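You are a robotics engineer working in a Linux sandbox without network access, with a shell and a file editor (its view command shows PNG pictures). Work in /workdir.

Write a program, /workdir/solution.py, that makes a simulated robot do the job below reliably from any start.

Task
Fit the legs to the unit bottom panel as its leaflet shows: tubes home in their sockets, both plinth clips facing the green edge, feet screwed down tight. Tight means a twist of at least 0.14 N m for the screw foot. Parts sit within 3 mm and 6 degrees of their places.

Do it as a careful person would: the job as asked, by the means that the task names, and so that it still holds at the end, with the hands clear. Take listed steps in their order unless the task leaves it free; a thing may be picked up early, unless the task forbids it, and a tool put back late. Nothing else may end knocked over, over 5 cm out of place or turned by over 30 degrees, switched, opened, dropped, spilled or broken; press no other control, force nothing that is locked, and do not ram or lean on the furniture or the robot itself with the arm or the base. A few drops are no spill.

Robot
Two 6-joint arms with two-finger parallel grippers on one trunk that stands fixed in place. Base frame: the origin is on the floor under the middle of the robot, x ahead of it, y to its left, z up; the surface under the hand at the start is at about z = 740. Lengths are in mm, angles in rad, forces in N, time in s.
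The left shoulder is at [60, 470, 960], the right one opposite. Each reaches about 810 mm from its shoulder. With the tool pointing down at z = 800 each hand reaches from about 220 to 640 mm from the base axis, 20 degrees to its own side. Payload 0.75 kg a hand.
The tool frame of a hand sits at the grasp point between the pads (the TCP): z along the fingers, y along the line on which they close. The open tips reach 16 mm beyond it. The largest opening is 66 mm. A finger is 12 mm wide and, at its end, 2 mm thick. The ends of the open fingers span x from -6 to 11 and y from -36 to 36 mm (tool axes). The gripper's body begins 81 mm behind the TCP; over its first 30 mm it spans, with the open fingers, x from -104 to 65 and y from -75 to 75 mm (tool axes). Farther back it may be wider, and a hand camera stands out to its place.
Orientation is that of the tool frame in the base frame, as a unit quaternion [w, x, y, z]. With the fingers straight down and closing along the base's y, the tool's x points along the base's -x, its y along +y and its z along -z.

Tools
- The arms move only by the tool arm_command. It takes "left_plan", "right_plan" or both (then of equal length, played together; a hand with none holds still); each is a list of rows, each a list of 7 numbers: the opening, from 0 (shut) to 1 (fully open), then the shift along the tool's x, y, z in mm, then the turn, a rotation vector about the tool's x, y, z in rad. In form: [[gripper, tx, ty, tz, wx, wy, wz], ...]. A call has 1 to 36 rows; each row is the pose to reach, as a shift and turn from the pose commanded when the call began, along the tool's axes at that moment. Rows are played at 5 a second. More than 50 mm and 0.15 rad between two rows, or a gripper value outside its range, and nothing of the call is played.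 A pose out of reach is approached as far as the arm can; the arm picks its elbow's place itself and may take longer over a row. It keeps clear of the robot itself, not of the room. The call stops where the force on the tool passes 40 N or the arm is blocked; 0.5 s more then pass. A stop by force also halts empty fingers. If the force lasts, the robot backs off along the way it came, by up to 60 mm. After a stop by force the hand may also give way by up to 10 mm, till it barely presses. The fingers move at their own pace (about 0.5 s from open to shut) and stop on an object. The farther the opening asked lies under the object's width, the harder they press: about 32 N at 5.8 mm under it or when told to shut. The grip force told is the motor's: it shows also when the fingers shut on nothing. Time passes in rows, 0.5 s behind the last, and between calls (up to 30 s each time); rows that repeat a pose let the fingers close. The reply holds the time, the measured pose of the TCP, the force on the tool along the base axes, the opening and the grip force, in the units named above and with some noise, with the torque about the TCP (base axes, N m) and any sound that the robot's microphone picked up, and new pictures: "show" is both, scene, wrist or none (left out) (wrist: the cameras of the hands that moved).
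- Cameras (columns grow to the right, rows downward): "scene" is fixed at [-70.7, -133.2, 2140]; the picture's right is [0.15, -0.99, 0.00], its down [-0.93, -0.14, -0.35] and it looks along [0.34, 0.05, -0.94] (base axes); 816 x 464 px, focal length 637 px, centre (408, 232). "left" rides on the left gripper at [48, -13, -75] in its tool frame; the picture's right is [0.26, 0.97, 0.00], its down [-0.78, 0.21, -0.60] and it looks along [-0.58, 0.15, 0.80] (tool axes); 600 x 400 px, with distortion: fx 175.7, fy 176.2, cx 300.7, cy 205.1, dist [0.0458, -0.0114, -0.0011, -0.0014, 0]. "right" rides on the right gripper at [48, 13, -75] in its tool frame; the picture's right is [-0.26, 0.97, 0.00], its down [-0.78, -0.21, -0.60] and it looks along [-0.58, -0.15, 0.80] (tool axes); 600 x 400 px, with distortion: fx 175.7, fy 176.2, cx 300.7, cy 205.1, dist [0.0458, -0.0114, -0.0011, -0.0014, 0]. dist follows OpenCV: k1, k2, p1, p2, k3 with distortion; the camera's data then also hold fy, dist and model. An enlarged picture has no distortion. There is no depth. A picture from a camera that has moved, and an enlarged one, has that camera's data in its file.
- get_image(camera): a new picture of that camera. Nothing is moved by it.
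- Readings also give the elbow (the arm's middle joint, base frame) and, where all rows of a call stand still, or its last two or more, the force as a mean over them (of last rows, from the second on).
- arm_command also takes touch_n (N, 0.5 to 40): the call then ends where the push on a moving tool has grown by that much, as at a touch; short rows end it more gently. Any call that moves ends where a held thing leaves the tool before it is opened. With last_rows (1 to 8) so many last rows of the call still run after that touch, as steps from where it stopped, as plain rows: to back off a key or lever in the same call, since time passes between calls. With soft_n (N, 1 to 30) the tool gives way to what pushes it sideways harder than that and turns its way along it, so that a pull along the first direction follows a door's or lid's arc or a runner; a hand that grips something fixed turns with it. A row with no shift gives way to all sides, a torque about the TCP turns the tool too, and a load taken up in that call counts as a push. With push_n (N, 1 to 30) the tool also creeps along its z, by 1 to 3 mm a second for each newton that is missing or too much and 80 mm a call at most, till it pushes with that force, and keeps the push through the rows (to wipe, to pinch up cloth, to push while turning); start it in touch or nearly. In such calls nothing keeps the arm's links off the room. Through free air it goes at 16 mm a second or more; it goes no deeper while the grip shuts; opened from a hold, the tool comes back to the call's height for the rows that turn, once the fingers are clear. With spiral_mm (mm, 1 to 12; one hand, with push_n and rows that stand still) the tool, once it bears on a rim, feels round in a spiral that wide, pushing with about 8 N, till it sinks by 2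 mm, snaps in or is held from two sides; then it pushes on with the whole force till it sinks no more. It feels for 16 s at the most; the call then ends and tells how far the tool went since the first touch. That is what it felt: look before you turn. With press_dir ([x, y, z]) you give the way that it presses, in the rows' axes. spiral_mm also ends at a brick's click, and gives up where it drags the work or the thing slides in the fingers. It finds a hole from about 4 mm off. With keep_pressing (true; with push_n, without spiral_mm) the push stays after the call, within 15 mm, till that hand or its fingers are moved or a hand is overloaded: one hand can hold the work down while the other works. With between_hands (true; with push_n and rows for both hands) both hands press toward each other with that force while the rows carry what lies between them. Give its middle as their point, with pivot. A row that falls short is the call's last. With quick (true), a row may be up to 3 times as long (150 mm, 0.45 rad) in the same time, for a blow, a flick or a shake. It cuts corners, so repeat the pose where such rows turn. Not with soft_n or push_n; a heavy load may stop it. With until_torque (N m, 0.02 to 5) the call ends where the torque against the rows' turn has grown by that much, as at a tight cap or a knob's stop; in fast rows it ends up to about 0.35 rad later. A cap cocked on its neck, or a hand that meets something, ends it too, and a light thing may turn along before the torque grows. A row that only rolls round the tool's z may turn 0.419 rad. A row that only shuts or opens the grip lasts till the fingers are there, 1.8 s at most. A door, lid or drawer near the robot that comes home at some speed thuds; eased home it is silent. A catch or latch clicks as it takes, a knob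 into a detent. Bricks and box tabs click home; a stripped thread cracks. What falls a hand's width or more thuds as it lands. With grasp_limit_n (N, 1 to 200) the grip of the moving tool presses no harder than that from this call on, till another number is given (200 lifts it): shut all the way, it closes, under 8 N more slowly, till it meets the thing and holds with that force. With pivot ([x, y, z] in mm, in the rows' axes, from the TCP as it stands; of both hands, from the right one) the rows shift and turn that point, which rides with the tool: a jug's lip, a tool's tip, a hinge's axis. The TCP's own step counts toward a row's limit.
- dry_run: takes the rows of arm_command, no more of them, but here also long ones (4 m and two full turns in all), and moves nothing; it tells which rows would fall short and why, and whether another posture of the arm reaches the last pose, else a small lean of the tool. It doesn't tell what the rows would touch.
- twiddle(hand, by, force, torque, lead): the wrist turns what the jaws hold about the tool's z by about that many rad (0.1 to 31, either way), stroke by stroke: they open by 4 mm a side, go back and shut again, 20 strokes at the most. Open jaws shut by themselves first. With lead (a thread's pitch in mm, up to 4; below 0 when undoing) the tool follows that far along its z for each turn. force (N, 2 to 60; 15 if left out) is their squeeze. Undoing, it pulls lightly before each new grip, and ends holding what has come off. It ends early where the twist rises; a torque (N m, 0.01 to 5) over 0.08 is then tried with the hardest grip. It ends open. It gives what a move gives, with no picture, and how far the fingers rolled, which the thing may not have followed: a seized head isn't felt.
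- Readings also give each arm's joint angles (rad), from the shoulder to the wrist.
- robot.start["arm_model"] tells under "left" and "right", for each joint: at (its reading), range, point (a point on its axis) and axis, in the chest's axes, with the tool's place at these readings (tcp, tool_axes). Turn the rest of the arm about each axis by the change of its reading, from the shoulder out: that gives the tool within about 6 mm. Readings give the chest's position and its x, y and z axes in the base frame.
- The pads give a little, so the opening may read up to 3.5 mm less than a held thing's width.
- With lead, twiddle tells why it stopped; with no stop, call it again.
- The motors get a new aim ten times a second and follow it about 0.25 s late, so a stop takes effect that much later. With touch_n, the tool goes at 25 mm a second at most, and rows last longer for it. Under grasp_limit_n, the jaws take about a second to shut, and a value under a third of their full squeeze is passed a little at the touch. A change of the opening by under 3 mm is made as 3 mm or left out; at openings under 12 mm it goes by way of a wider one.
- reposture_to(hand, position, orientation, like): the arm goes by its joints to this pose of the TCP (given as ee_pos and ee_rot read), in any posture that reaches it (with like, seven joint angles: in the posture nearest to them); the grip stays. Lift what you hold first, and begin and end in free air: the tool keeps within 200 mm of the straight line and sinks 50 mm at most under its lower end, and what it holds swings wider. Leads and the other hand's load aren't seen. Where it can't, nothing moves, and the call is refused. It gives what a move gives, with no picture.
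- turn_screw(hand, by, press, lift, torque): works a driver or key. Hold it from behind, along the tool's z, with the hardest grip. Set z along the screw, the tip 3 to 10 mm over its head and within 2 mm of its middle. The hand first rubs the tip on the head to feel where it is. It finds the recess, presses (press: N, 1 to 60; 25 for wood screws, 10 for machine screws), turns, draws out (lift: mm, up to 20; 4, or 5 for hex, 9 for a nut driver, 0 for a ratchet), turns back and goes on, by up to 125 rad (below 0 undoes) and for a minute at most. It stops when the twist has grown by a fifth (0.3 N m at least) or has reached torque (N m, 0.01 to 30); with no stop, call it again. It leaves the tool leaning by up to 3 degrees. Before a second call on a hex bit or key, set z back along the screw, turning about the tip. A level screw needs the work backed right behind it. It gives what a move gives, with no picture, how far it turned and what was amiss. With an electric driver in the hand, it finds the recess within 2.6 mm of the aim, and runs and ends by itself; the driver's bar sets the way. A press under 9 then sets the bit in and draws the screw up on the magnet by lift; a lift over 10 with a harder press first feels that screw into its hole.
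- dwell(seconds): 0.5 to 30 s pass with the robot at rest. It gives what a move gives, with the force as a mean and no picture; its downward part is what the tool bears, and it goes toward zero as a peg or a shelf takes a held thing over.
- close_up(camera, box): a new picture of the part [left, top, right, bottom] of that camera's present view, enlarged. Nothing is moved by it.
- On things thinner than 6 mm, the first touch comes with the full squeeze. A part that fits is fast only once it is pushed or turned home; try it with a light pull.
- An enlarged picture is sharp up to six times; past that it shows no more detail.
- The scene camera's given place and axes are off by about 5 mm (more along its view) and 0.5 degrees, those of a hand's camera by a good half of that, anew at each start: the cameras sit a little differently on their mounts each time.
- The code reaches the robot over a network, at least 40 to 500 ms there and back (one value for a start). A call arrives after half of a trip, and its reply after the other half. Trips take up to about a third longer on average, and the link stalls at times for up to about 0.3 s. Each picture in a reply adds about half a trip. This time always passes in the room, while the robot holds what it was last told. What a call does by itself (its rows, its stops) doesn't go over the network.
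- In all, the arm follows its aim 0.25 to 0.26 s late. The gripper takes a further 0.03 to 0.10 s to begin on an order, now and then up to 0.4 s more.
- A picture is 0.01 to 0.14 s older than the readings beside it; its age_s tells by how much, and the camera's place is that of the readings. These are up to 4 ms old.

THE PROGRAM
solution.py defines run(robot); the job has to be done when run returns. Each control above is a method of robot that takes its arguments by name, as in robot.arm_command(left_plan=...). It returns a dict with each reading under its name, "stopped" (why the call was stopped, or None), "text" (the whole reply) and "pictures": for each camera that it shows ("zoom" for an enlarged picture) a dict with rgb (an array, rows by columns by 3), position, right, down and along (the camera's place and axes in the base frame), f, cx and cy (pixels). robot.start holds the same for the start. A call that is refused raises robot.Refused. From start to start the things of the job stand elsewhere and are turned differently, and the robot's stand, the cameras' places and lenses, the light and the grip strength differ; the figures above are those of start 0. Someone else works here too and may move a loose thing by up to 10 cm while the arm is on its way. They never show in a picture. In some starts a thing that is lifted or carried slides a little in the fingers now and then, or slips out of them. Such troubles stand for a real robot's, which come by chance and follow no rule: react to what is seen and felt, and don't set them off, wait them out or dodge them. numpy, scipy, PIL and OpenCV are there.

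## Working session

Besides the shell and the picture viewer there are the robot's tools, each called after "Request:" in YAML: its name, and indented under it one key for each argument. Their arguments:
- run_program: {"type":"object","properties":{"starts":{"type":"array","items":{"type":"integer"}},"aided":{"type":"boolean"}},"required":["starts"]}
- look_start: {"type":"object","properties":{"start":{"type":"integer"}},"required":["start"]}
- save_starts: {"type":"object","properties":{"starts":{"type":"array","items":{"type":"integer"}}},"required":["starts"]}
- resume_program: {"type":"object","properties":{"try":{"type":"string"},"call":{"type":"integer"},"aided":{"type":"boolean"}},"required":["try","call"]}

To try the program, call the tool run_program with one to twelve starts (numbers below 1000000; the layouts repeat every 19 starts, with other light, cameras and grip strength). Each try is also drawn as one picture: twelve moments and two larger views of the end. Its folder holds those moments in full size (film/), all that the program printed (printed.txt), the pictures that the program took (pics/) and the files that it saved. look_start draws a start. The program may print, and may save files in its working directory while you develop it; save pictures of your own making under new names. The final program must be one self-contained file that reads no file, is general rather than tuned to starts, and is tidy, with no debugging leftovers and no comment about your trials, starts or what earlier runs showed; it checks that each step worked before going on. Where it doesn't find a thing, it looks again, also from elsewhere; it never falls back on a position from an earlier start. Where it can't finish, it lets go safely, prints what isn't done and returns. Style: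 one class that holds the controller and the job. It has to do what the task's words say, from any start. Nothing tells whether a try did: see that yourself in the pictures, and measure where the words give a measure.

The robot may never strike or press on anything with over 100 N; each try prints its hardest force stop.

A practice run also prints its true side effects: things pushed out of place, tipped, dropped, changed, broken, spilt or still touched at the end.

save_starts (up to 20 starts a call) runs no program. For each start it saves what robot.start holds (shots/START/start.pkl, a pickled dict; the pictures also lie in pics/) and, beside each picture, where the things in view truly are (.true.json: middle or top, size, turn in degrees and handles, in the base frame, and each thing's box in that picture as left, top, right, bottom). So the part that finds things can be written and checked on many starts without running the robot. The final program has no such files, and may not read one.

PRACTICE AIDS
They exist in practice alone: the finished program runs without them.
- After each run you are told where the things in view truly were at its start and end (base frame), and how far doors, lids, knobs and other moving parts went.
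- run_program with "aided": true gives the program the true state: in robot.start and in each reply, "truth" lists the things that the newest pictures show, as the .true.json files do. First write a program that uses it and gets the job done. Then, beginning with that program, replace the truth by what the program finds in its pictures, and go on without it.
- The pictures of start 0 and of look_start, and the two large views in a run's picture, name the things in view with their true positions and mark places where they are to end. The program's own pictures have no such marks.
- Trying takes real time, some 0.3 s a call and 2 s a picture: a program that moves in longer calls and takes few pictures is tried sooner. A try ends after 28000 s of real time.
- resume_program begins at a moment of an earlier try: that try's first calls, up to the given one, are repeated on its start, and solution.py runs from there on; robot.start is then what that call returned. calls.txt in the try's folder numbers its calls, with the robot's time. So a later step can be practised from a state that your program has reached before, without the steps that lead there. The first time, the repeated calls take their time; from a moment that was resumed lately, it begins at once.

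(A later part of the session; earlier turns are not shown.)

```bash
cd /workdir && cat src/30_vision.py src/35_search.py src/40_arm.py
```

```text
# ---------------------------------------------------------------- pictures

def make_view(picture, T=None):
    """A picture with its lens, its pose, and its brightness, warmth and greenness as channels."""
    rgb = picture["rgb"].astype(np.float32) / 255
    light = cv2.GaussianBlur(rgb.mean(2), (0, 0), 0.6)
    r, g, b = cv2.split(cv2.GaussianBlur(rgb, (0, 0), 0.9))
    warmth, greenness = (r - b) / (r + b + 0.25), (2 * g - r - b) / (r + b + 0.25)
    told = pose(orthonormal(np.array([picture[k] for k in ("right", "down", "along")]).T), picture["position"])
    return Record(rgb=rgb, tones=np.dstack([light, warmth, greenness]), told=told, T=told if T is None else T,
                  f=np.array([picture["f"], picture.get("fy", picture["f"])]),
                  centre=np.array([picture["cx"], picture["cy"]]), dist=np.array(picture["dist"]) if "dist" in picture else None,
                  size=np.array(rgb.shape[1::-1]), screens=[])


def project(view, points):
    """Pixels of points given in the base frame."""
    p = (points - view.T[:3, 3]) @ view.T[:3, :3]
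    xy = p[..., :2] / np.maximum(p[..., 2:], 1e-2)
    if view.dist is not None:
        k1, k2, p1, p2, k3 = view.dist
        x, y = xy[..., 0], xy[..., 1]
        r2 = np.minimum(x * x + y * y, 4.6)
        gain = 1 + r2 * (k1 + r2 * (k2 + r2 * k3))
        xy = np.stack([x * gain + 2 * p1 * x * y + p2 * (r2 + 2 * x * x),
                       y * gain + 2 * p2 * x * y + p1 * (r2 + 2 * y * y)], -1)
    return xy * view.f + view.centre - 0.5


def in_picture(view, pixels, margin=3):
    return ((pixels > margin) & (pixels < view.size - 1 - margin)).all(-1)


def sample(image, pixels):
    """The image's values at pixels, an array of shape (rows, columns, 2)."""
    pixels = np.clip(pixels, -1e4, 1e4).astype(np.float32)
    return cv2.remap(image, pixels, None, cv2.INTER_LINEAR, borderMode=cv2.BORDER_REPLICATE)


def visible_edges(view, shape, T, others=(), spacing=3.0, margin=3):
    """The edges of a shape that show in a view: points (own frame), the directions across them
    and the step in tone that is expected along those directions."""
    eye = view.T[:3, 3]
    local, along = edge_points(shape, moved(inverse(T), eye), spacing)
    points, along = moved(T, local), along @ T[:3, :3].T
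    across = np.cross(along, unit(points - eye))
    keep = in_picture(view, project(view, points), margin) & (np.linalg.norm(across, axis=1) > 0.25)
    local, points, along, across = local[keep], points[keep], along[keep], unit(across[keep])
    count = len(points)
    rays = unit(np.vstack([points + 0.4 * across, points - 0.4 * across]) - eye)
    depth, tone, owner = cast([(shape, T), *others], eye, rays)
    distance = np.linalg.norm(points - eye, axis=1)
    nearer = np.where(depth[:count] < depth[count:], owner[:count], owner[count:])
    change = tone[:count] - tone[count:]
    outline = (owner[:count] != owner[count:]) & (nearer == 0)
    keep = ((owner[:count] == 0) | (owner[count:] == 0)) & ((np.abs(change).sum(1) > 0.05) | outline)
    keep &= np.abs(np.minimum(depth[:count], depth[count:]) - distance) < 6
    keep &= cast(view.screens, eye, rays[:count])[0] > distance
    R = T[:3, :3]
    return Record(points=local[keep], along=along[keep] @ R, across=across[keep] @ R, change=change[keep])


def edge_frames(view, edges, T):
    """Pixels of the edge points, and the normals to the edges there."""
    points = moved(T, edges.points)
    pixels = project(view, points)
    along = unit(project(view, points + 0.2 * edges.along @ T[:3, :3].T) - pixels)
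    normal = np.c_[-along[:, 1], along[:, 0]]
    side = ((project(view, points + 0.2 * edges.across @ T[:3, :3].T) - pixels) * normal).sum(1)
    return pixels, normal * np.where(side < 0, -1, 1)[:, None]


def match_edges(view, edges, T, reach):
    """For each edge point the best step of tone within reach pixels: where it is, the normal, its strength."""
    pixels, normal = edge_frames(view, edges, T)
    offsets = np.arange(-reach - 1.5, reach + 1.6, 0.5)
    line = pixels[:, None] + normal[:, None] * offsets[:, None]
    along = np.c_[-normal[:, 1], normal[:, 0]][:, None]
    profile = sum(sample(view.tones, line + k * along) for k in (-1.5, 0, 1.5)) / 3
    slope = profile[:, 4:] - profile[:, :-4]
    response = np.maximum((slope[..., :2] * unit(edges.change)[:, None]).sum(2), 0.55 * np.linalg.norm(slope, axis=2))
    offsets = offsets[2:-2]
    peak = (response[:, 1:-1] >= response[:, :-2]) & (response[:, 1:-1] > response[:, 2:])
    strength = response[:, 1:-1] / (0.15 + np.minimum(profile[:, 5:-1, 0], profile[:, 1:-5, 0]))
    merit = np.where(peak, np.tanh(strength / 0.5) * (1 - 0.5 * (offsets[1:-1] / reach) ** 2), 0)
    best, rows = merit.argmax(1), np.arange(len(pixels))
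    a, b, c = (response[rows, best + k] for k in range(3))
    found = offsets[best + 1] + 0.25 * np.clip((c - a) / np.maximum(2 * b - a - c, 1e-6), -1, 1)
    strength = np.where(merit[rows, best] > 0, strength[rows, best], 0)
    return pixels + normal * found[:, None], normal, strength


def unseen(T):
    return Record(T=T, information=np.zeros((6, 6)), seen=0, share=0.0, presence=0.0)


def fit(views, shape, T, prior, others=(), reach=(8, 4, 2), spacing=3.0, start=None):
    """Fits a shape's edges to pictures. T is the expected pose and prior the covariance (or the six
    deviations) of a twist in its frame. Gives the pose, the pictures' information about such a twist,
    the number of edge points in view, the share of them that was found, and that share if faint and
    loosely matching edges count too."""
    prior = np.asarray(prior, float)
    stiffness = np.linalg.inv(np.diag(prior ** 2) if prior.ndim == 1 else prior)
    now = T if start is None else start
    sharpest = max(view.f[0] for view in views)
    for pixels in reach:
        sets = []
        for view in views:
            edges = visible_edges(view, shape, now, others, spacing)
            if len(edges.points):
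                own = max(2.0, round(pixels * view.f[0] / sharpest))
                sets.append((view, edges, own, *match_edges(view, edges, now, own)))
        if not sets:
            return unseen(T)
        for narrowing in (1.0, 0.6, 0.4, 0.3):
            information, pull, seen, found, hinted = np.zeros((6, 6)), np.zeros(6), 0.0, 0.0, 0.0
            for view, edges, own, target, normal, strength in sets:
                at = project(view, moved(now, edges.points))
                miss = ((target - at) * normal).sum(1)
                J = np.stack([((project(view, moved(now @ step(d), edges.points)) - at) * normal).sum(1) / d.sum()
                              for d in np.diag([0.02] * 3 + [2e-4] * 3)], 1)
                width = max(0.7, own * narrowing)
                trust = np.clip(np.linalg.norm(edges.change, axis=1) / 0.25, 0.4, 1)
                weight = trust * np.clip(strength / 0.15, 0, 1) ** 2 / (1 + (miss / width) ** 2) ** 2
                weight /= (0.8 + 0.2 * own) ** 2
                information += J.T @ (J * weight[:, None])
                pull += J.T @ (weight * miss)
                seen += trust.sum()
                found += trust @ ((strength > 0.06) & (np.abs(miss) < 1.5))
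                hinted += trust @ ((strength > 0.04) & (np.abs(miss) < np.clip(view.f[0] / 300, 1.5, 2.5)))
            now = now @ step(np.linalg.solve(information + stiffness, pull - stiffness @ twist_of(inverse(T) @ now)))
    return Record(T=now, information=information, seen=seen, share=found / seen, presence=hinted / seen)


def agreement(view, edges, poses, blur):
    """How well the edges agree with a picture at each of many poses, from 0 to 1; blur in pixels."""
    if not len(edges.points):
        return np.zeros(len(poses))
    tones = cv2.GaussianBlur(view.tones, (0, 0), blur)
    poses = np.asarray(poses)
    R, p = poses[:, :3, :3].transpose(0, 2, 1), poses[:, None, :3, 3]
    points = edges.points @ R + p
    pixels = project(view, points)
    normal = unit(project(view, points + 0.2 * edges.across @ R) - pixels) * (1 + blur)
    a, b = sample(tones, pixels + normal), sample(tones, pixels - normal)
    strength = ((a - b)[..., :2] * unit(edges.change)).sum(2) / (0.15 + np.minimum(a[..., 0], b[..., 0]))
    trust = np.minimum(1, np.linalg.norm(edges.change, axis=1) / 0.25)
    return (np.tanh(strength / 0.5) * in_picture(view, pixels)) @ trust / trust.sum()


def locate(views, shape, T, prior, others=(), spacing=2.0):
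    """Like fit, with the first view searched beforehand, coarse to fine, where the pose is unsure by some pixels."""
    view, edges = views[0], visible_edges(views[0], shape, T, others, 3 * spacing)
    if len(edges.points) < 8:
        return unseen(T)
    twists = np.random.default_rng(0).standard_normal((3, 800, 6)) @ np.linalg.cholesky(prior).T
    pixels = np.array([project(view, moved(T @ step(twist), edges.points)) for twist in [np.zeros(6), *twists[0, :30]]])
    unsure, leaders = np.median(np.linalg.norm(pixels - pixels[0], axis=2)), T[None]
    for draws, scale in zip(twists, (1.3, 0.5, 0.2)):
        if unsure * scale > 2:
            guesses = np.resize(leaders, (len(draws), 4, 4)) @ [step(scale * twist) for twist in draws]
            leaders = guesses[np.argsort(-agreement(view, edges, guesses, min(unsure * scale / 4, 6)))[:20]]
    best = max((fit(views[:1], shape, T, prior, others, (8, 4, 2) if unsure > 6 else (4, 2), 1.5 * spacing, start)
                for start in [T, *leaders[:3 * (len(leaders) > 1)]]), key=lambda found: found.share)
    return fit(views, shape, T, prior, others, (9, 5, 3), spacing, best.T) if len(views) > 1 else best


def pixel_owners(view, things, stride=4):
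    """For a coarse grid of pixels, the number of the thing that is seen there: -1 for none, -2 for a finger."""
    u, v = np.meshgrid(*(np.arange(0, n, stride) + stride / 2 for n in view.size))
    lens = np.array([[view.f[0], 0, view.centre[0]], [0, view.f[1], view.centre[1]], [0, 0, 1]])
    xy = cv2.undistortPoints(np.c_[u.ravel(), v.ravel()][:, None], lens, view.dist)[:, 0]
    rays = unit(np.c_[xy, np.ones(len(xy))]) @ view.T[:3, :3].T
    owner = cast(things + view.screens, view.T[:3, 3], rays)[2]
    return np.where(owner >= len(things), -2, owner).reshape(u.shape)


def full_size(view, coarse):
    return cv2.resize(coarse.astype(np.float32), tuple(int(n) for n in view.size))


def values_at(view, image, free, poses, points):
    """An image's values at points of a thing in many poses, and whether each of them is in plain sight."""
    world = points @ poses[:, :3, :3].transpose(0, 2, 1) + poses[:, None, :3, 3]
    pixels = project(view, world)
    both = np.dstack([image, free]).astype(np.float32)
    values = np.concatenate([sample(both, pixels[k:k + 30000]) for k in range(0, len(poses), 30000)])
    return values[..., 0], (values[..., 1] > 0.9) & in_picture(view, pixels)


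def grid_about(T, spans, strides):
    """Poses round T, shifted in x and y and turned about z."""
    x, y, yaw = (a.ravel() for a in np.meshgrid(*(np.arange(-(n // d), n // d + 1) * d for n, d in zip(spans, strides))))
    poses = np.tile(np.eye(4), (len(x), 1, 1))
    poses[:, :3, :3] = Rotation.from_rotvec(np.outer(yaw * DEG, UP)).as_matrix()
    poses[:, 0, 3], poses[:, 1, 3] = x, y
    return T @ poses


def border_pairs(outline, z, width, spacing):
    """Pairs of points just inside and just outside a level outline."""
    return np.array([[[*(a + (b - a) * s - k * width * n), z] for k in (1, -1)]
                     for a, b, n in zip(outline, np.roll(outline, -1, 0), sides(outline)[0])
                     for count in [max(1, round(np.linalg.norm(b - a) / spacing))]
                     for s in (np.arange(count) + 0.5) / count])


def best_match(views, images, poses, pairs):
    """The pose at which the images are most often higher at the first point of a pair than at the second,
    and the number of pairs that speak for it."""
    score = np.zeros(len(poses))
    for view, image in zip(views, images):
        free = full_size(view, pixel_owners(view, []) == -1)
        values, seen = values_at(view, image, free, poses, pairs.reshape(-1, 3))
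        score += (np.tanh(values[:, ::2] - values[:, 1::2]) * seen[:, ::2] * seen[:, 1::2]).sum(1)
    return poses[score.argmax()], score.max()


def log_colours(view, blur):
    """Brightness, blueness and redness as logarithms, so that their steps do not depend on the exposure."""
    r, g, b = np.log(cv2.GaussianBlur(view.rgb, (0, 0), blur) + 0.04).transpose(2, 0, 1)
    return (r + g + b) / 3, b - (r + g) / 2, r - g


def guess_panel(view):
    """Where four dark sockets on a white sheet are likeliest, and how likely, from 0 to 1."""
    pairs = np.vstack([border_pairs(rectangle(x - 29, x + 29, y - 29, y + 29), 6, 11, 60)[:, ::-1] for x, y in SOCKETS])
    image = [log_colours(view, 1.5)[0] / 1.2]
    T = best_match([view], image, grid_about(shift(450, 0, PANEL_Z), (220, 300, 90), (12, 12, 6)), pairs)[0]
    pairs = np.vstack([border_pairs(rectangle(x - 30, x + 30, y - 30, y + 30), 6, 6, 20)[:, ::-1] for x, y in SOCKETS])
    T, score = best_match([view], image, grid_about(T, (18, 18, 9), (3, 3, 1.5)), pairs)
    return T, score / len(pairs)


def green_edge_lead(view, panel):
    """How much greener the edge at the panel's -x is than the one at its +x, summed over what is in sight."""
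    free, lead = full_size(view, pixel_owners(view, []) == -1), 0.0
    pairs = np.array([[[-100, y, 0], [-121, y, 0]] for y in range(-60, 61, 10)], float)
    for sign in (1, -1):
        values, seen = values_at(view, log_colours(view, 0.7)[2], free, panel[None], pairs.reshape(-1, 3) * [sign, 1, 1])
        lead += sign * ((values[0, ::2] - values[0, 1::2] - 0.08) * seen[0, ::2] * seen[0, 1::2]).sum()
    return lead


def find_board(views, near):
    """The reddish board on the green table, with its two racks."""
    colours = [log_colours(view, 1.0) for view in views]
    reds, T = [c[2] / 0.12 for c in colours], shift(*near[:2], BOARD_Z)
    for spans, strides, width in (((120, 120, 20), (12, 12, 2), 12), ((12, 12, 2), (2, 2, 0.5), 4)):
        T = best_match(views, reds, grid_about(T, spans, strides), border_pairs(BOARD[0].outline, -4, width, 60))[0]
    racks = np.vstack([border_pairs(rack.outline, rack.z1, 5, 40) for rack in BOARD[1:]])
    return best_match(views, [c[0] / 0.3 for c in colours], np.array([T, T @ upright([0, 0, 0], np.pi)]), racks)[0]


def find_leaflet(views, board):
    """The white sheet that leans back behind the board."""
    images, T = [log_colours(view, 1.0)[0] / 0.4 for view in views], shift(board[0, 3] + 230, board[1, 3], TABLE_Z)
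    for spans, strides, width in (((84, 240, 27), (12, 16, 3), 12), ((15, 15, 3), (3, 3, 0.75), 4)):
        pairs = border_pairs(rectangle(0, 302, -210, 210), 0, width, 50)
        T = best_match(views, images, grid_about(T, spans, strides), moved(pose(rot([0, LEAFLET_LEAN - 90 * DEG, 0])), pairs))[0]
    return T @ pose(rot([0, LEAFLET_LEAN, 0]))


def search_images(view, known, cue):
    """Brightness and warmth, each with the pixels that no known thing hides, and where small spots stand out
    by a cue: the weights of brightness and blueness, and the greatest width in pixels."""
    free = cv2.erode(full_size(view, pixel_owners(view, known) == -1), np.ones((3, 3)))
    light, blue, _ = log_colours(view, 1.2)
    image = np.where(free > 0.9, cue[0] * light + cue[1] * blue, 9).astype(np.float32)
    spots = cv2.morphologyEx(image, cv2.MORPH_TOPHAT, np.ones((cue[2], cue[2]))).clip(0, 1) * (free > 0.9)
    return Record(tones=np.dstack([light, -1.6 * blue, free]), free=free, spots=cv2.GaussianBlur(spots, (0, 0), 6))


def support(view, tones, shape, poses):
    """For each of many like poses, how much of a shape's edges a picture bears out, and how much it shows."""
    T = poses[len(poses) // 2]
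    edges = visible_edges(Record(**{**vars(view), "screens": []}), shape, T, (), 7.0, -150)
    if len(edges.points) < 5:
        return np.zeros((2, len(poses)))
    pixels = project(view, edges.points @ poses[:, :3, :3].transpose(0, 2, 1) + poses[:, None, :3, 3])
    normal = 2 * edge_frames(view, edges, T)[1]
    a, b = sample(tones, pixels + normal), sample(tones, pixels - normal)
    seen = (np.minimum(a[..., 2], b[..., 2]) > 0.9) & in_picture(view, pixels)
    trust = np.minimum(1, np.linalg.norm(edges.change, axis=1) / 0.25)
    agreed = np.tanh(((a - b)[..., :2] * unit(edges.change)).sum(2) / 0.25)
    return np.array([agreed * seen, seen]) @ trust / trust.sum()


def nearness(view, points):
    """A weight for what a view tells about points, which falls with the size of its pixels there."""
    return np.minimum(1, 2.1 * view.f[0] / np.linalg.norm(points - view.T[:3, 3], axis=-1)) ** 3


def sweep(views, images, shape, spots, turns):
    """The best score and pose of a shape at each spot of a square grid, over some turns and all views."""
    side = round(len(spots) ** 0.5)
    best, poses = np.zeros(len(spots)), np.tile(np.eye(4), (len(spots), 1, 1))
    for turn in turns:
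        tried = np.tile(turn, (len(spots), 1, 1))
        tried[:, :3, 3] += spots
        total, weight = 0.0, 0.5
        for view, image in zip(views, images):
            agreed, seen = nearness(view, spots.mean(0)) * support(view, image.tones, shape, tried)
            total = total + (agreed + cv2.dilate(agreed.reshape(side, side), np.ones((3, 3))).ravel()) / 2
            weight = weight + seen
        better = total / weight > best
        best[better], poses[better] = (total / weight)[better], tried[better]
    return best, poses


def level_doubt(kind, T, mm, yaw, height=1.5):
    """The covariance, in its own frame, of a part that may be shifted and turned on what it lies on."""
    return carried_doubt(kind, inverse(T) @ shift(*moved(T, kind.middle)), [mm, mm, height, 0.02, 0.02, yaw])


def carried_doubt(kind, frame, deviations):
    """The covariance of a part's pose from deviations in another frame. A round part is not let spin."""
    A = adjoint(frame) * deviations
    A[5] *= len(kind.spins) == 1
    return A @ A.T + 1e-8 * np.eye(6)

# ---------------------------------------------------------------- an arm's kinematics

MOVING_JOINTS = [0, 1, 3, 4, 5, 6]
DROOP = np.array([0, 0.002, 0.0024, 0.02, 0.01, 0])  # rad for each N m of the arm's weight
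FRICTION = np.array([0.0055, 0.013, 0.0095, 0.004, 0.005, 0.006])  # half of each joint's dead band, rad
JOINT_SETS = (np.arange(1, 64)[:, None] >> np.arange(6)) & 1


def make_arm(start, name):
    """An arm's lengths and limits. Its angles are counted as the right arm counts them."""
    model = start["arm_model"][name]
    points = np.array(model["point"])[MOVING_JOINTS]
    sign = np.where([1, 0, 0, 1, 0, 1], np.sign(model["axis"][0][2]), 1.0)
    at = np.array(model["at"])[MOVING_JOINTS] * sign
    upper = points[2] - points[1]
    arm = Record(name=name, sign=sign, shoulder=points[1] + start["chest position"],
                 upper=np.linalg.norm(upper), bend=np.arctan2(upper @ flat(at[0]), upper[2]) - at[1],
                 fore=np.linalg.norm(points[4] - points[2]), hand=np.linalg.norm(model["tcp"] - points[4]),
                 limits=np.sort(np.array(model["range"])[MOVING_JOINTS] * sign[:, None], 1), q=at)
    arm.mount = inverse(chain(arm, at)[0]) @ make_view(start["pictures"][name]).told
    return arm


def chain(arm, q):
    """The tool's pose at these angles, and a point on each joint's axis with that axis."""
    R1 = rot(UP * q[0])
    elbow = arm.shoulder + arm.upper * R1 @ [np.sin(q[1] + arm.bend), 0, np.cos(q[1] + arm.bend)]
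    R4 = R1 @ rot([0, q[1] + q[2], 0]) @ rot(UP * q[3])
    wrist = elbow + arm.fore * R4[:, 2]
    R6 = R4 @ rot([0, q[4], 0]) @ rot(UP * q[5])
    return (pose(R6, wrist + arm.hand * R6[:, 2]), np.array([arm.shoulder, arm.shoulder, elbow, wrist, wrist, wrist]),
            np.array([UP, R1[:, 1], R1[:, 1], R4[:, 2], R4[:, 1], R6[:, 2]]))


def jacobian(arm, q, point):
    _, points, axes = chain(arm, q)
    return np.vstack([np.cross(axes, point - points).T, axes.T])


def angles_for(arm, T):
    """Joint angles for one or many tool poses, and the reach that is left over (mm)."""
    R = T[..., :3, :3]
    w = T[..., :3, 3] - arm.hand * R[..., 2] - arm.shoulder
    q1, span = np.arctan2(w[..., 1], w[..., 0]), np.linalg.norm(w, axis=-1)
    d = np.clip(span, 20, arm.upper + arm.fore - 0.01)
    rise = np.arctan2(np.hypot(w[..., 0], w[..., 1]), w[..., 2])
    upper = rise - np.arccos((arm.upper ** 2 + d ** 2 - arm.fore ** 2) / (2 * arm.upper * d))
    fore = rise + np.arccos((arm.fore ** 2 + d ** 2 - arm.upper ** 2) / (2 * arm.fore * d))
    c, s, cf, sf = np.cos(q1), np.sin(q1), np.cos(fore), np.sin(fore)
    rows = np.stack([np.stack([c * cf, s * cf, -sf], -1), np.stack([-s, c, 0 * c], -1),
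                     np.stack([c * sf, s * sf, cf], -1)], -2)
    W = rows @ R
    q = [q1, upper - arm.bend, fore - upper + arm.bend, np.arctan2(W[..., 1, 2], W[..., 0, 2]),
         np.arccos(np.clip(W[..., 2, 2], -1, 1)), np.arctan2(W[..., 2, 1], -W[..., 2, 0])]
    return np.stack(q, -1), arm.upper + arm.fore - span


def weight_torques(arm, q):
    """Roughly what the arm's own weight asks of each joint, in N m."""
    T, points, axes = chain(arm, q)
    masses = [(1.2, (points[1] + points[2]) / 2, 2), (1.2, (points[2] + points[4]) / 2, 3),
              (0.9, (points[4] + T[:3, 3]) / 2, 5)]
    return sum(kg * (np.cross(at - points, -0.0098 * UP) * axes).sum(1) * (np.arange(6) < carried)
               for kg, at, carried in masses)
```

```bash
cd /workdir && cat src/45_plan.py src/50_control.py
```

```text
# ---------------------------------------------------------------- room for the hand, and ways to hold a part

def bulk(shape, T=np.eye(4)):
    """The solids of a shape at a pose, as boxes and cylinders to keep clear of."""
    blocks = []
    for s in shape:
        low, high = np.r_[s.outline.min(0), s.z0], np.r_[s.outline.max(0), s.z1]
        blocks.append(Record(T=T @ shift(*(low + high) / 2), half=(high - low) / 2, radius=s.radius or 0.0))
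    return blocks


def distances(block, points):
    """How far points are from a block; below 0 inside it."""
    d = np.abs((points - block.T[:3, 3]) @ block.T[:3, :3]) - block.half
    return outside(outside(d[..., 0] + block.radius, d[..., 1] + block.radius) - block.radius, d[..., 2])


def outside(a, b):
    return np.hypot(np.maximum(a, 0), np.maximum(b, 0)) + np.minimum(np.maximum(a, b), 0)


def spaced(a, b, spacing):
    return np.linspace(a, b, int(np.ceil(np.max(np.abs(np.subtract(b, a))) / spacing)) + 1)


def loft(sections, spacing):
    """Points on the skin of a body that is given by its sections (z, x0, x1, y0, y1)."""
    levels = [sections[0]] + [s for a, b in zip(sections, sections[1:]) for s in spaced(a, b, spacing)[1:]]
    return np.array([[x, y, z] for k, (z, x0, x1, y0, y1) in enumerate(levels)
                     for x in spaced(x0, x1, spacing) for y in spaced(y0, y1, spacing)
                     if k == 0 or x in (x0, x1) or y in (y0, y1)])


def patch_of(points, needs, side=0):
    """Points that need so much room; those of a finger move to their side with the opening."""
    middle = (points.min(0) + points.max(0)) / 2
    return Record(points=points, needs=needs, side=side, middle=middle,
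                  size=(np.linalg.norm(points - middle, axis=1) + needs).max())


def hand_skin(spacing, growth):
    """The fingers, rail, camera, bracket and wrist. The room needed grows with the distance from the tips."""
    finger = loft([(16, -6, 6, 0, 3), (0, -10, 10, 0, 8), (-34, -19, 19, 0, 20), (-54, -30, 30, 0, 27)], spacing / 2)
    body = [(-81, -111, -30, 30, 75), (-62, -100, 35, 65, 36), (-95, -140, -104, -50, 35), (-135, -230, -40, 40, 40)]
    return ([patch_of(finger * [1, side, 1], 1.5 + growth * (16 - finger[:, 2]), side) for side in (-1, 1)]
            + [patch_of(loft([(z, x0, x1, -y, y) for z in (z0, z1)], spacing), 9.0) for z0, z1, x0, x1, y in body])


HAND = hand_skin(24.0, 0.07)


def room_left(skin, poses, blocks, opening=66.0):
    """For each pose and block, by how much the skin keeps clearer of it than it needs to (30 mm at most)."""
    room = np.full((len(poses), len(blocks)), 30.0)
    for patch in skin:
        origins = poses[:, :3, 3] + poses[:, :3, 1] * np.reshape(opening, (-1, 1)) * patch.side / 2
        middles = poses[:, :3, :3] @ patch.middle + origins
        for k, block in enumerate(blocks):
            near = np.flatnonzero(distances(block, middles) < patch.size + room[:, k])
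            if len(near):
                points = patch.points @ poses[near, :3, :3].transpose(0, 2, 1) + origins[near, None]
                room[near, k] = np.minimum(room[near, k], (distances(block, points) - patch.needs).min(1))
    return room


def strain(arm, poses):
    """A cost for how awkward each tool pose is for the arm; infinite where it is out of the question."""
    q, reach = angles_for(arm, poses)
    spare = np.minimum(q - arm.limits[:, 0], arm.limits[:, 1] - q).min(-1)
    lean = np.arccos(np.clip(-poses[..., 2, 2], -1, 1))
    possible = (reach > 15) & (spare > 6 * DEG) & (q[..., 4] > 16 * DEG) & (np.abs(q[..., 3]) < 125 * DEG)
    cost = (4 * np.exp(-np.maximum(reach - 15, 0) / 20) + 4 * np.exp((16 * DEG - q[..., 4]) / (10 * DEG))
            + 3 * np.exp(-np.maximum(spare, 0) / (10 * DEG)) + 3 * (lean / (45 * DEG)) ** 2
            + 0.15 * (q[..., 3] ** 2 + q[..., 5] ** 2))
    return np.where(possible & (lean < 62 * DEG), cost, np.inf)


def pose_costs(arm, poses, opening, blocks, rise, squeeze=2.5):
    """The costs of tool poses with level jaws that are come to from so far straight above."""
    every, opening = poses.reshape(-1, 4, 4), np.broadcast_to(opening, poses.shape[:-2]).ravel()
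    cost = np.full(len(every), np.inf)
    down = np.flatnonzero((every[:, 2, 2] < -0.45) & (np.abs(every[:, 2, 1]) < 0.3))
    cost[down] = np.maximum(strain(arm, every[down]), strain(arm, shift(z=rise) @ every[down]))
    left = np.flatnonzero(np.isfinite(cost))
    if len(left):
        room = room_left(HAND, every[left], blocks, opening[left])
        cost[left] += np.where(room.min(1) > -squeeze, (4 * np.exp(-room / 5) + 8 * np.maximum(-room, 0)).sum(1), np.inf)
    return cost.reshape(poses.shape[:-2])


def hold(at, heading, lean, depth, width):
    """A grasp (the tool's pose in the part's frame) with the pads' middle so far short of a point."""
    return Record(T=shift(*at) @ pose(attitude(heading * DEG, lean * DEG)) @ shift(z=-depth), lean=lean * DEG,
                  width=width)


def resting(corners, tilt, period, rarity):
    """A way to lie: the pose on z = 0 with the middle over the origin, the turns about the upright
    that look different, and how much better than usual such a match has to be."""
    R = rot([0, tilt * DEG, 0])
    middle = R @ (corners.min(0) + corners.max(0)) / 2
    return Record(T=pose(R, [-middle[0], -middle[1], -(corners @ R[2]).min()]), rarity=rarity,
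                  yaws=np.arange(0, period, 15) * DEG)


def make_kind(name, count, shape, hull, seat, stroke, spins, rests, holds):
    """A kind of part: it is fitted by a stroke down to a seat over the panel's face, looks alike at so many
    spins about its axis, and may lie about in the given turns. Holds that would touch it elsewhere are left out."""
    grasps, skin = np.array([h.T for h in holds]), hand_skin(6.0, 0.0)
    room = [room_left(skin, grasps, bulk(hull), [h.width + play for h in holds]).min(1) for play in (5, LEAST_PLAY)]
    holds = [h for h, free in zip(holds, np.min(room, 0) > 0) if free]
    corners = np.array([[*xy, z] for s in hull for xy in s.outline[::len(s.outline) // 8 or 1]
                        for z in spaced(s.z0, s.z1, 30)])
    return Record(name=name, count=count, shape=shape, hull=hull, seat=seat, stroke=stroke, corners=corners,
                  middle=(corners.min(0) + corners.max(0)) / 2, holds=holds, grasps=np.array([h.T for h in holds]),
                  openings=np.array([h.width + LEAST_PLAY for h in holds]),
                  spins=np.array([upright([0, 0, 0], k * 2 * np.pi / spins) for k in range(spins)]),
                  rests=[resting(corners, *rest) for rest in rests])


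MOVE_COST = 14.0
FULL_OPENING = 66.0
SAFE_HEIGHT = 865.0  # over any loose part
LEAST_PLAY = 10.0  # by how much the jaws open wider than a part, in tight places
LEANS = [0, *(k * a for a in (10, 20, 30, 40, 50, 60, 75, 90, 105, 120, 130, 140) for k in (1, -1))]
TUBES = make_kind("tube", 4, TUBE, [cylinder(TUBE_RADIUS, 0, TUBE_LENGTH, BLACK, BLACK)], SOCKET_FLOOR, 22.0, 24,
                  [(0, 1, 0.0), (90, 180, 0.05)],
                  [hold((0, 0, z), 0, lean, 6, 34.0) for lean in LEANS
                   for z in ((74, 48) if abs(lean) < 70 else (48, 28, 12))])
CLIPS = make_kind("clip", 2, CLIP, CLIP[:2] + [cylinder(RING_RADIUS, 0, RING_HEIGHT, WHITE, WHITE)], COLLAR_TOP, 74.0, 1,
                  [(0, 360, 0.0), (-90, 360, 0.05), (166, 360, 0.12)],
                  [hold((0, 0, 13), side + heading, lean, 8, 43.0) for side in (0, 180)
                   for heading in (0, -12, 12, -24, 24) for lean in LEANS]
                  + [hold((1.8 - PLATE_FACE, 0, 28), heading, lean, 10, 3.6) for heading in (90, -90)
                     for lean in LEANS[:7]])
FEET = make_kind("foot", 4, FOOT, [cylinder(10, 0, STEM_LENGTH, BLACK, BLACK), FOOT[1]], THREAD_START, 14.0, 24,
                 [(0, 1, 0.0), (180, 1, 0.08), (90, 360, 0.12), (61, 360, 0.12)],
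                 [hold((0, 0, z), 0, lean, 8, 52.0) for lean in LEANS
                  for z in ((39, 42) if abs(lean) < 70 else (37,))])
TUBES.outline, CLIPS.outline, FEET.outline = ROUND_TUBE, CLIP, FOOT
TUBES.probes, CLIPS.probes, FEET.probes = (20, 60), (16, 36), (20, 42)
TUBES.cue, CLIPS.cue, FEET.cue = (-1.0, 0.0, 45), (1.0, 1.5, 11), (0.0, 4.0, 55)
SURE_MATCH, FAIR_MATCH = 0.45, 0.3
PRESENT, ABSENT = 0.54, 0.38  # shares of a part's edges that a picture bears out
KINDS = (TUBES, FEET, CLIPS)
OUTLOOKS = [(-70, 230, 200, 0, 0), (70, 300, 220, 0, 5), (0, 300, 240, -90, 0), (20, 100, 185, -45, 15)]
MORE_OUTLOOKS = [(-110, 60, 220, -90, 0), (-90, 400, 240, 0, 0), (60, 440, 240, -90, 0), (110, 170, 200, -20, 15)]
SLIDE = np.array([2.5, 2.0, 2.5, 0.025, 0.07, 0.03])  # how a part may have moved in the fingers, in the tool frame
LOOK_DISTANCE = 85.0
ATTEMPTS = 9
TURNING_GRIP, SLOW_TURN = 47.0, 70 * DEG
RISING_TWIST, TIGHT_TWIST = 0.25, 0.4

class Trouble(Exception):
    """A step did not work out."""


class LegFitter:
    """Drives both arms and fits the legs.

    The motors' readings are a few degrees off, so a Kalman filter learns each arm's joint offsets and
    camera mount from every sight of the panel. All poses are true poses in the frame so found.
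    """

    OFFSETS, MOUNT, SAG, LOCAL = slice(0, 6), slice(6, 12), slice(12, 18), slice(18, 24)
    SCENE, PANEL, RISE = slice(48, 54), slice(54, 57), 57
    LOCAL_ERROR = np.array([0.6] * 3 + [0.003] * 3)

    def __init__(self, robot):
        self.robot = robot
        self.arms = [make_arm(robot.start, name) for name in ("left", "right")]
        for k, arm in enumerate(self.arms):
            arm.states = slice(24 * k, 24 * k + 24)
            arm.held, arm.grip, arm.lag, arm.way, arm.friction = None, 1.0, np.zeros(6), np.zeros(6), FRICTION
            arm.side = 1 - 2 * k
            arm.sent = chain(arm, arm.q)[0]
        own = np.r_[0.015, 0.012, 0.012, 0.03, 0.03, 0.03, [2.5] * 3, [0.005] * 3,
                    1e-5, 0.001, 0.002, 0.003, 0.003, 1e-5, self.LOCAL_ERROR]
        self.state = np.zeros(58)
        self.doubt = np.diag(np.r_[own, own, 5, 5, 10, [0.01] * 3, 22, 22, 0.17, 3] ** 2)
        self.panel, self.board, self.leaflet, self.parts = None, None, None, []
        self.last_seen, self.phantoms = self.arms[0].shoulder, []
        self.note(robot.start)

    # ------------------------------------------------------------ where the hands truly are

    def note(self, reply):
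        """Takes in the readings of a reply."""
        self.reply = reply
        for arm in self.arms:
            q = np.array(reply[arm.name + "_joint angles"])[MOVING_JOINTS] * arm.sign
            before, now = chain(arm, arm.q)[0], chain(arm, q)[0]
            J = jacobian(arm, q, now[:3, 3])[:3]
            arm.q = q + J.T @ np.linalg.solve(J @ J.T + 5e4 * np.eye(3), reply[arm.name + "_ee_pos"] - now[:3, 3])
            arm.opening, arm.force = reply[arm.name + "_opening"], np.array(reply[arm.name + "_force"])
            arm.torque = np.array(reply[arm.name + "_wrist_torque"])
            distance, angle = apart(before, now)
            kept = np.exp(-distance / 150 - angle / 0.8)
            k = np.arange(58)[arm.states][self.LOCAL]
            self.state[k] *= kept
            self.doubt[k] *= kept
            self.doubt[:, k] *= kept
            self.doubt[k, k] += (1 - kept ** 2) * self.LOCAL_ERROR ** 2

    def tool(self, arm, q=None):
        q, own = arm.q if q is None else q, self.state[arm.states]
        true_angles = q + own[self.OFFSETS] + own[self.SAG] * weight_torques(arm, q)
        return shift(z=self.state[self.RISE]) @ chain(arm, true_angles)[0] @ step(own[self.LOCAL])

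    def mount(self, arm):
        return arm.mount @ step(self.state[arm.states][self.MOUNT])

    def motor_angles(self, arm, T):
        """The readings at which the tool truly has the pose T."""
        own = self.state[arm.states]
        q, _ = angles_for(arm, shift(z=-self.state[self.RISE]) @ T @ inverse(step(own[self.LOCAL])))
        return q - own[self.OFFSETS] - own[self.SAG] * weight_torques(arm, q)

    def in_hand(self, arm):
        """The held part's pose in the tool frame. It is kept relative to the camera that saw it."""
        return self.mount(arm) @ arm.held.from_camera

    # ------------------------------------------------------------ pictures

    def view_of(self, picture, arm=None):
        view = make_view(picture)
        view.arm, view.sighted, view.amiss = arm, False, False
        if arm is not None:
            view.q, view.opening = arm.q, arm.opening
        return self.placed(view)

    def placed(self, view):
        """Gives a view the camera pose that is now believed."""
        if view.arm is None:
            view.T = shift(z=self.state[self.RISE]) @ view.told @ step(self.state[self.SCENE])
        else:
            tool = self.tool(view.arm, view.q)
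            view.T = tool @ self.mount(view.arm)
            view.screens = [(FINGERS[k], tool @ shift(y=k * view.opening / 2)) for k in (-1, 1)]
        return view

    def picture(self, arm=None):
        """A new view from an arm's camera, or from the scene camera."""
        name = arm.name if arm else "scene"
        return self.view_of(self.robot.get_image(camera=name)["pictures"][name], arm)

    def close_up(self, view, points):
        """An enlarged view of these points, or None where they are out of the picture."""
        pixels = project(view, np.asarray(points))
        low, high = np.maximum(pixels.min(0) - 4, 0), np.minimum(pixels.max(0) + 4, view.size)
        if (high - low).min() < 8:
            return None
        box = [int(v) for v in (*low, *high)]
        reply = self.robot.close_up(camera=view.arm.name if view.arm else "scene", box=box)
        return self.view_of(reply["pictures"]["zoom"], view.arm)

    def panel_influence(self, view):
        """How each state shifts the panel, as a twist in its own frame, in this view."""
        H = np.zeros((6, 58))
        H[2, self.RISE] = 1
        if view.arm is None:
            H[:, self.SCENE] = adjoint(view.T)
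        else:
            J = jacobian(view.arm, view.q, np.zeros(3))
            H[:, view.arm.states] = np.hstack([J, adjoint(view.T), J * weight_torques(view.arm, view.q),
                                               adjoint(self.tool(view.arm, view.q))])
        H = -adjoint(inverse(self.panel)) @ H
        H[[0, 1, 5], self.PANEL] = np.eye(3)
        return H

    def sight_panel(self, views):
        """Fits the panel in views from one place and corrects the filter. Notes in the first view whether it
        was sighted, or is amiss though its place is in sight."""
        eye = moved(inverse(self.panel), views[0].T[:3, 3])
        if eye[2] < 0.4 * (np.hypot(*eye[:2]) - 130):
            return
        H = self.panel_influence(views[0])
        spread = H @ self.doubt @ H.T + np.diag([0.1] * 3 + [3e-4] * 3) ** 2
        best = locate(views, PLAIN_PANEL if self.board is None else PANEL, self.panel, spread, self.part_shapes(), 2.7)
        views[0].sighted, views[0].amiss = best.share >= 0.7 and best.seen >= 70, best.share < 0.7 and best.seen >= 70
        if not views[0].sighted:
            return
        change = self.doubt @ H.T @ np.linalg.solve(spread, twist_of(inverse(self.panel) @ best.T))
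        gain = best.information @ np.linalg.inv(np.eye(6) + spread @ best.information)
        self.doubt -= self.doubt @ H.T @ gain @ H @ self.doubt
        self.doubt = (self.doubt + self.doubt.T) / 2
        self.state += change
        self.panel = self.panel @ upright([*change[self.PANEL][:2], 0], change[self.PANEL][2])
        for view in views:
            self.placed(view)

    def doubt_panel(self, mm, angle):
        """Allows for the panel having been pushed."""
        self.doubt[self.PANEL, self.PANEL] += np.diag([mm, mm, angle]) ** 2

    # ------------------------------------------------------------ moving

    def play(self, arm, poses, grip=None, **options):
        """Sends commanded tool poses as rows, in as many calls as it takes. Tells whether none was stopped."""
        arm.grip = arm.grip if grip is None else grip
        rows, last = [], arm.sent
        for T in poses:
            change = twist_of(inverse(last) @ T)
            most = 0.41 if np.abs(change[:5]).max() < 1e-6 else 0.147
            count = int(max(np.linalg.norm(change[:3]) / 49, np.linalg.norm(change[3:]) / most)) + 1
            rows += [between(last, T, (k + 1) / count) for k in range(count)]
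            last = T
        while rows:
            plan = [twist_of(inverse(arm.sent) @ T) for T in rows[:36]]
            plan = plan[:next((k for k, row in enumerate(plan) if np.linalg.norm(row[3:]) > 2.7), 36)]
            self.note(self.robot.arm_command(**{arm.name + "_plan": [[arm.grip, *row.tolist()] for row in plan]},
                                             **options))
            arm.sent, rows = rows[len(plan) - 1], rows[len(plan):]
            if self.reply["stopped"]:
                arm.sent, arm.way = chain(arm, arm.q)[0], np.zeros(6)
                return False
        return True

    def trailing(self, arm, q):
        """How far each joint rests from its command, through weight and friction."""
        return arm.lag + DROOP * weight_torques(arm, q) - arm.way * arm.friction

    def learn_trailing(self, arm, gain):
        """Corrects the model of droop and friction by where the arm came to rest in free air."""
        surprise = gain * (arm.q - angles_for(arm, arm.sent)[0] - self.trailing(arm, arm.q))
        friction = np.clip(arm.friction - 0.3 * surprise * arm.way, 0.6 * FRICTION, 1.4 * FRICTION)
        arm.lag = arm.lag + surprise + arm.way * (friction - arm.friction)
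        arm.friction = friction

    def follow(self, arm, angles, grip=None, **options):
        """Takes the motors through a list of angles, a row for each, allowing for friction."""
        poses, before = [], arm.q
        for q in angles:
            arm.way = np.clip(arm.way + (q - before) / 0.001, -1, 1)
            poses.append(chain(arm, q - self.trailing(arm, q))[0])
            before = q
        return self.play(arm, poses, grip, **options)

    def line(self, arm, T, speed=200.0, grip=None, free=True, **options):
        """Takes the tool along a straight line to a true pose, easing off at the end."""
        start = self.tool(arm)
        distance, angle = apart(start, T)
        count = int(max(distance * 5 / speed, angle / 0.12)) + 1
        shares = [*(np.arange(1, count) / count), 1 - 0.25 / count, 1]
        done = self.follow(arm, [self.motor_angles(arm, between(start, T, s)) for s in shares], grip, **options)
        if done and free:
            self.learn_trailing(arm, 0.4)
        return done

    def nudge(self, arm, T, point, height_weight=0.4):
        """One small step toward a pose, by those joints alone that help more than their friction harms."""
        now = self.tool(arm)
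        at = moved(now, point)
        weights = np.array([1, 1, height_weight, 45, 45, 35])
        miss = np.r_[moved(T, point) - at, rotvec(T[:3, :3] @ now[:3, :3].T)] * weights
        J = jacobian(arm, arm.q, at) * weights[:, None]
        used = J * JOINT_SETS[:, None]
        changes = np.linalg.solve(used.transpose(0, 2, 1) @ used + 25 * np.eye(6), (miss @ used)[..., None])[..., 0]
        slack = JOINT_SETS * (0.12 * np.abs(np.sign(changes) - arm.way) * arm.friction + 2e-4)
        best = (((changes @ J.T - miss) ** 2).sum(1) + slack ** 2 @ (J ** 2).sum(0)).argmin()
        self.learn_trailing(arm, 1.0)
        arm.way = np.where(JOINT_SETS[best], np.sign(changes[best]), arm.way)
        q = arm.q + changes[best]
        return self.play(arm, [chain(arm, q - self.trailing(arm, q))[0]])

    def settle(self, arm, T, level=0.5, height=2.0, point=(0, 0, 0), tries=6):
        """Brings a point of the tool to within so many mm of where it is at the pose T."""
        for attempt in range(tries + 1):
            now = self.tool(arm)
            miss = moved(T, point) - moved(now, point)
            if np.hypot(*miss[:2]) < level and abs(miss[2]) < height and apart(now, T)[1] < 0.02:
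                return True
            if attempt == tries or not self.nudge(arm, T, point):
                return False

    def run_up(self, arm, T, point, tries=4):
        """Comes down to a pose with every joint moving one way, so that friction acts alike each time, and does
        so again till a point of the tool lands where it should."""
        for attempt in range(tries):
            q, top = self.motor_angles(arm, T), self.motor_angles(arm, shift(z=12) @ T)
            top = q - np.where(q > top, 1, -1) * np.maximum(np.abs(q - top), 0.008)
            if not self.follow(arm, [(arm.q + top) / 2] + [top + (q - top) * s for s in (0, 0, 0.3, 0.6, 0.85, 1, 1)]):
                raise Trouble("stopped over a socket: " + self.reply["stopped"])
            self.learn_trailing(arm, 1.0 if attempt == 0 else 0.7)
            miss = moved(self.tool(arm), point) - moved(T, point)
            if np.hypot(*miss[:2]) < 0.45 + 0.15 * attempt and abs(miss[2]) < 2:
                return

    def take_posture(self, arm, T):
        """Goes to a pose by the joints, which also makes the commanded pose known again."""
        q = self.motor_angles(arm, T)
        goal = chain(arm, q)[0]
        x, y, z, w = Rotation.from_matrix(goal[:3, :3]).as_quat()
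        self.note(self.robot.reposture_to(hand=arm.name, position=goal[:3, 3].tolist(), orientation=[w, x, y, z],
                                          like=np.insert(q * arm.sign, 2, 0).tolist()))
        arm.sent, arm.way = goal, np.zeros(6)
```

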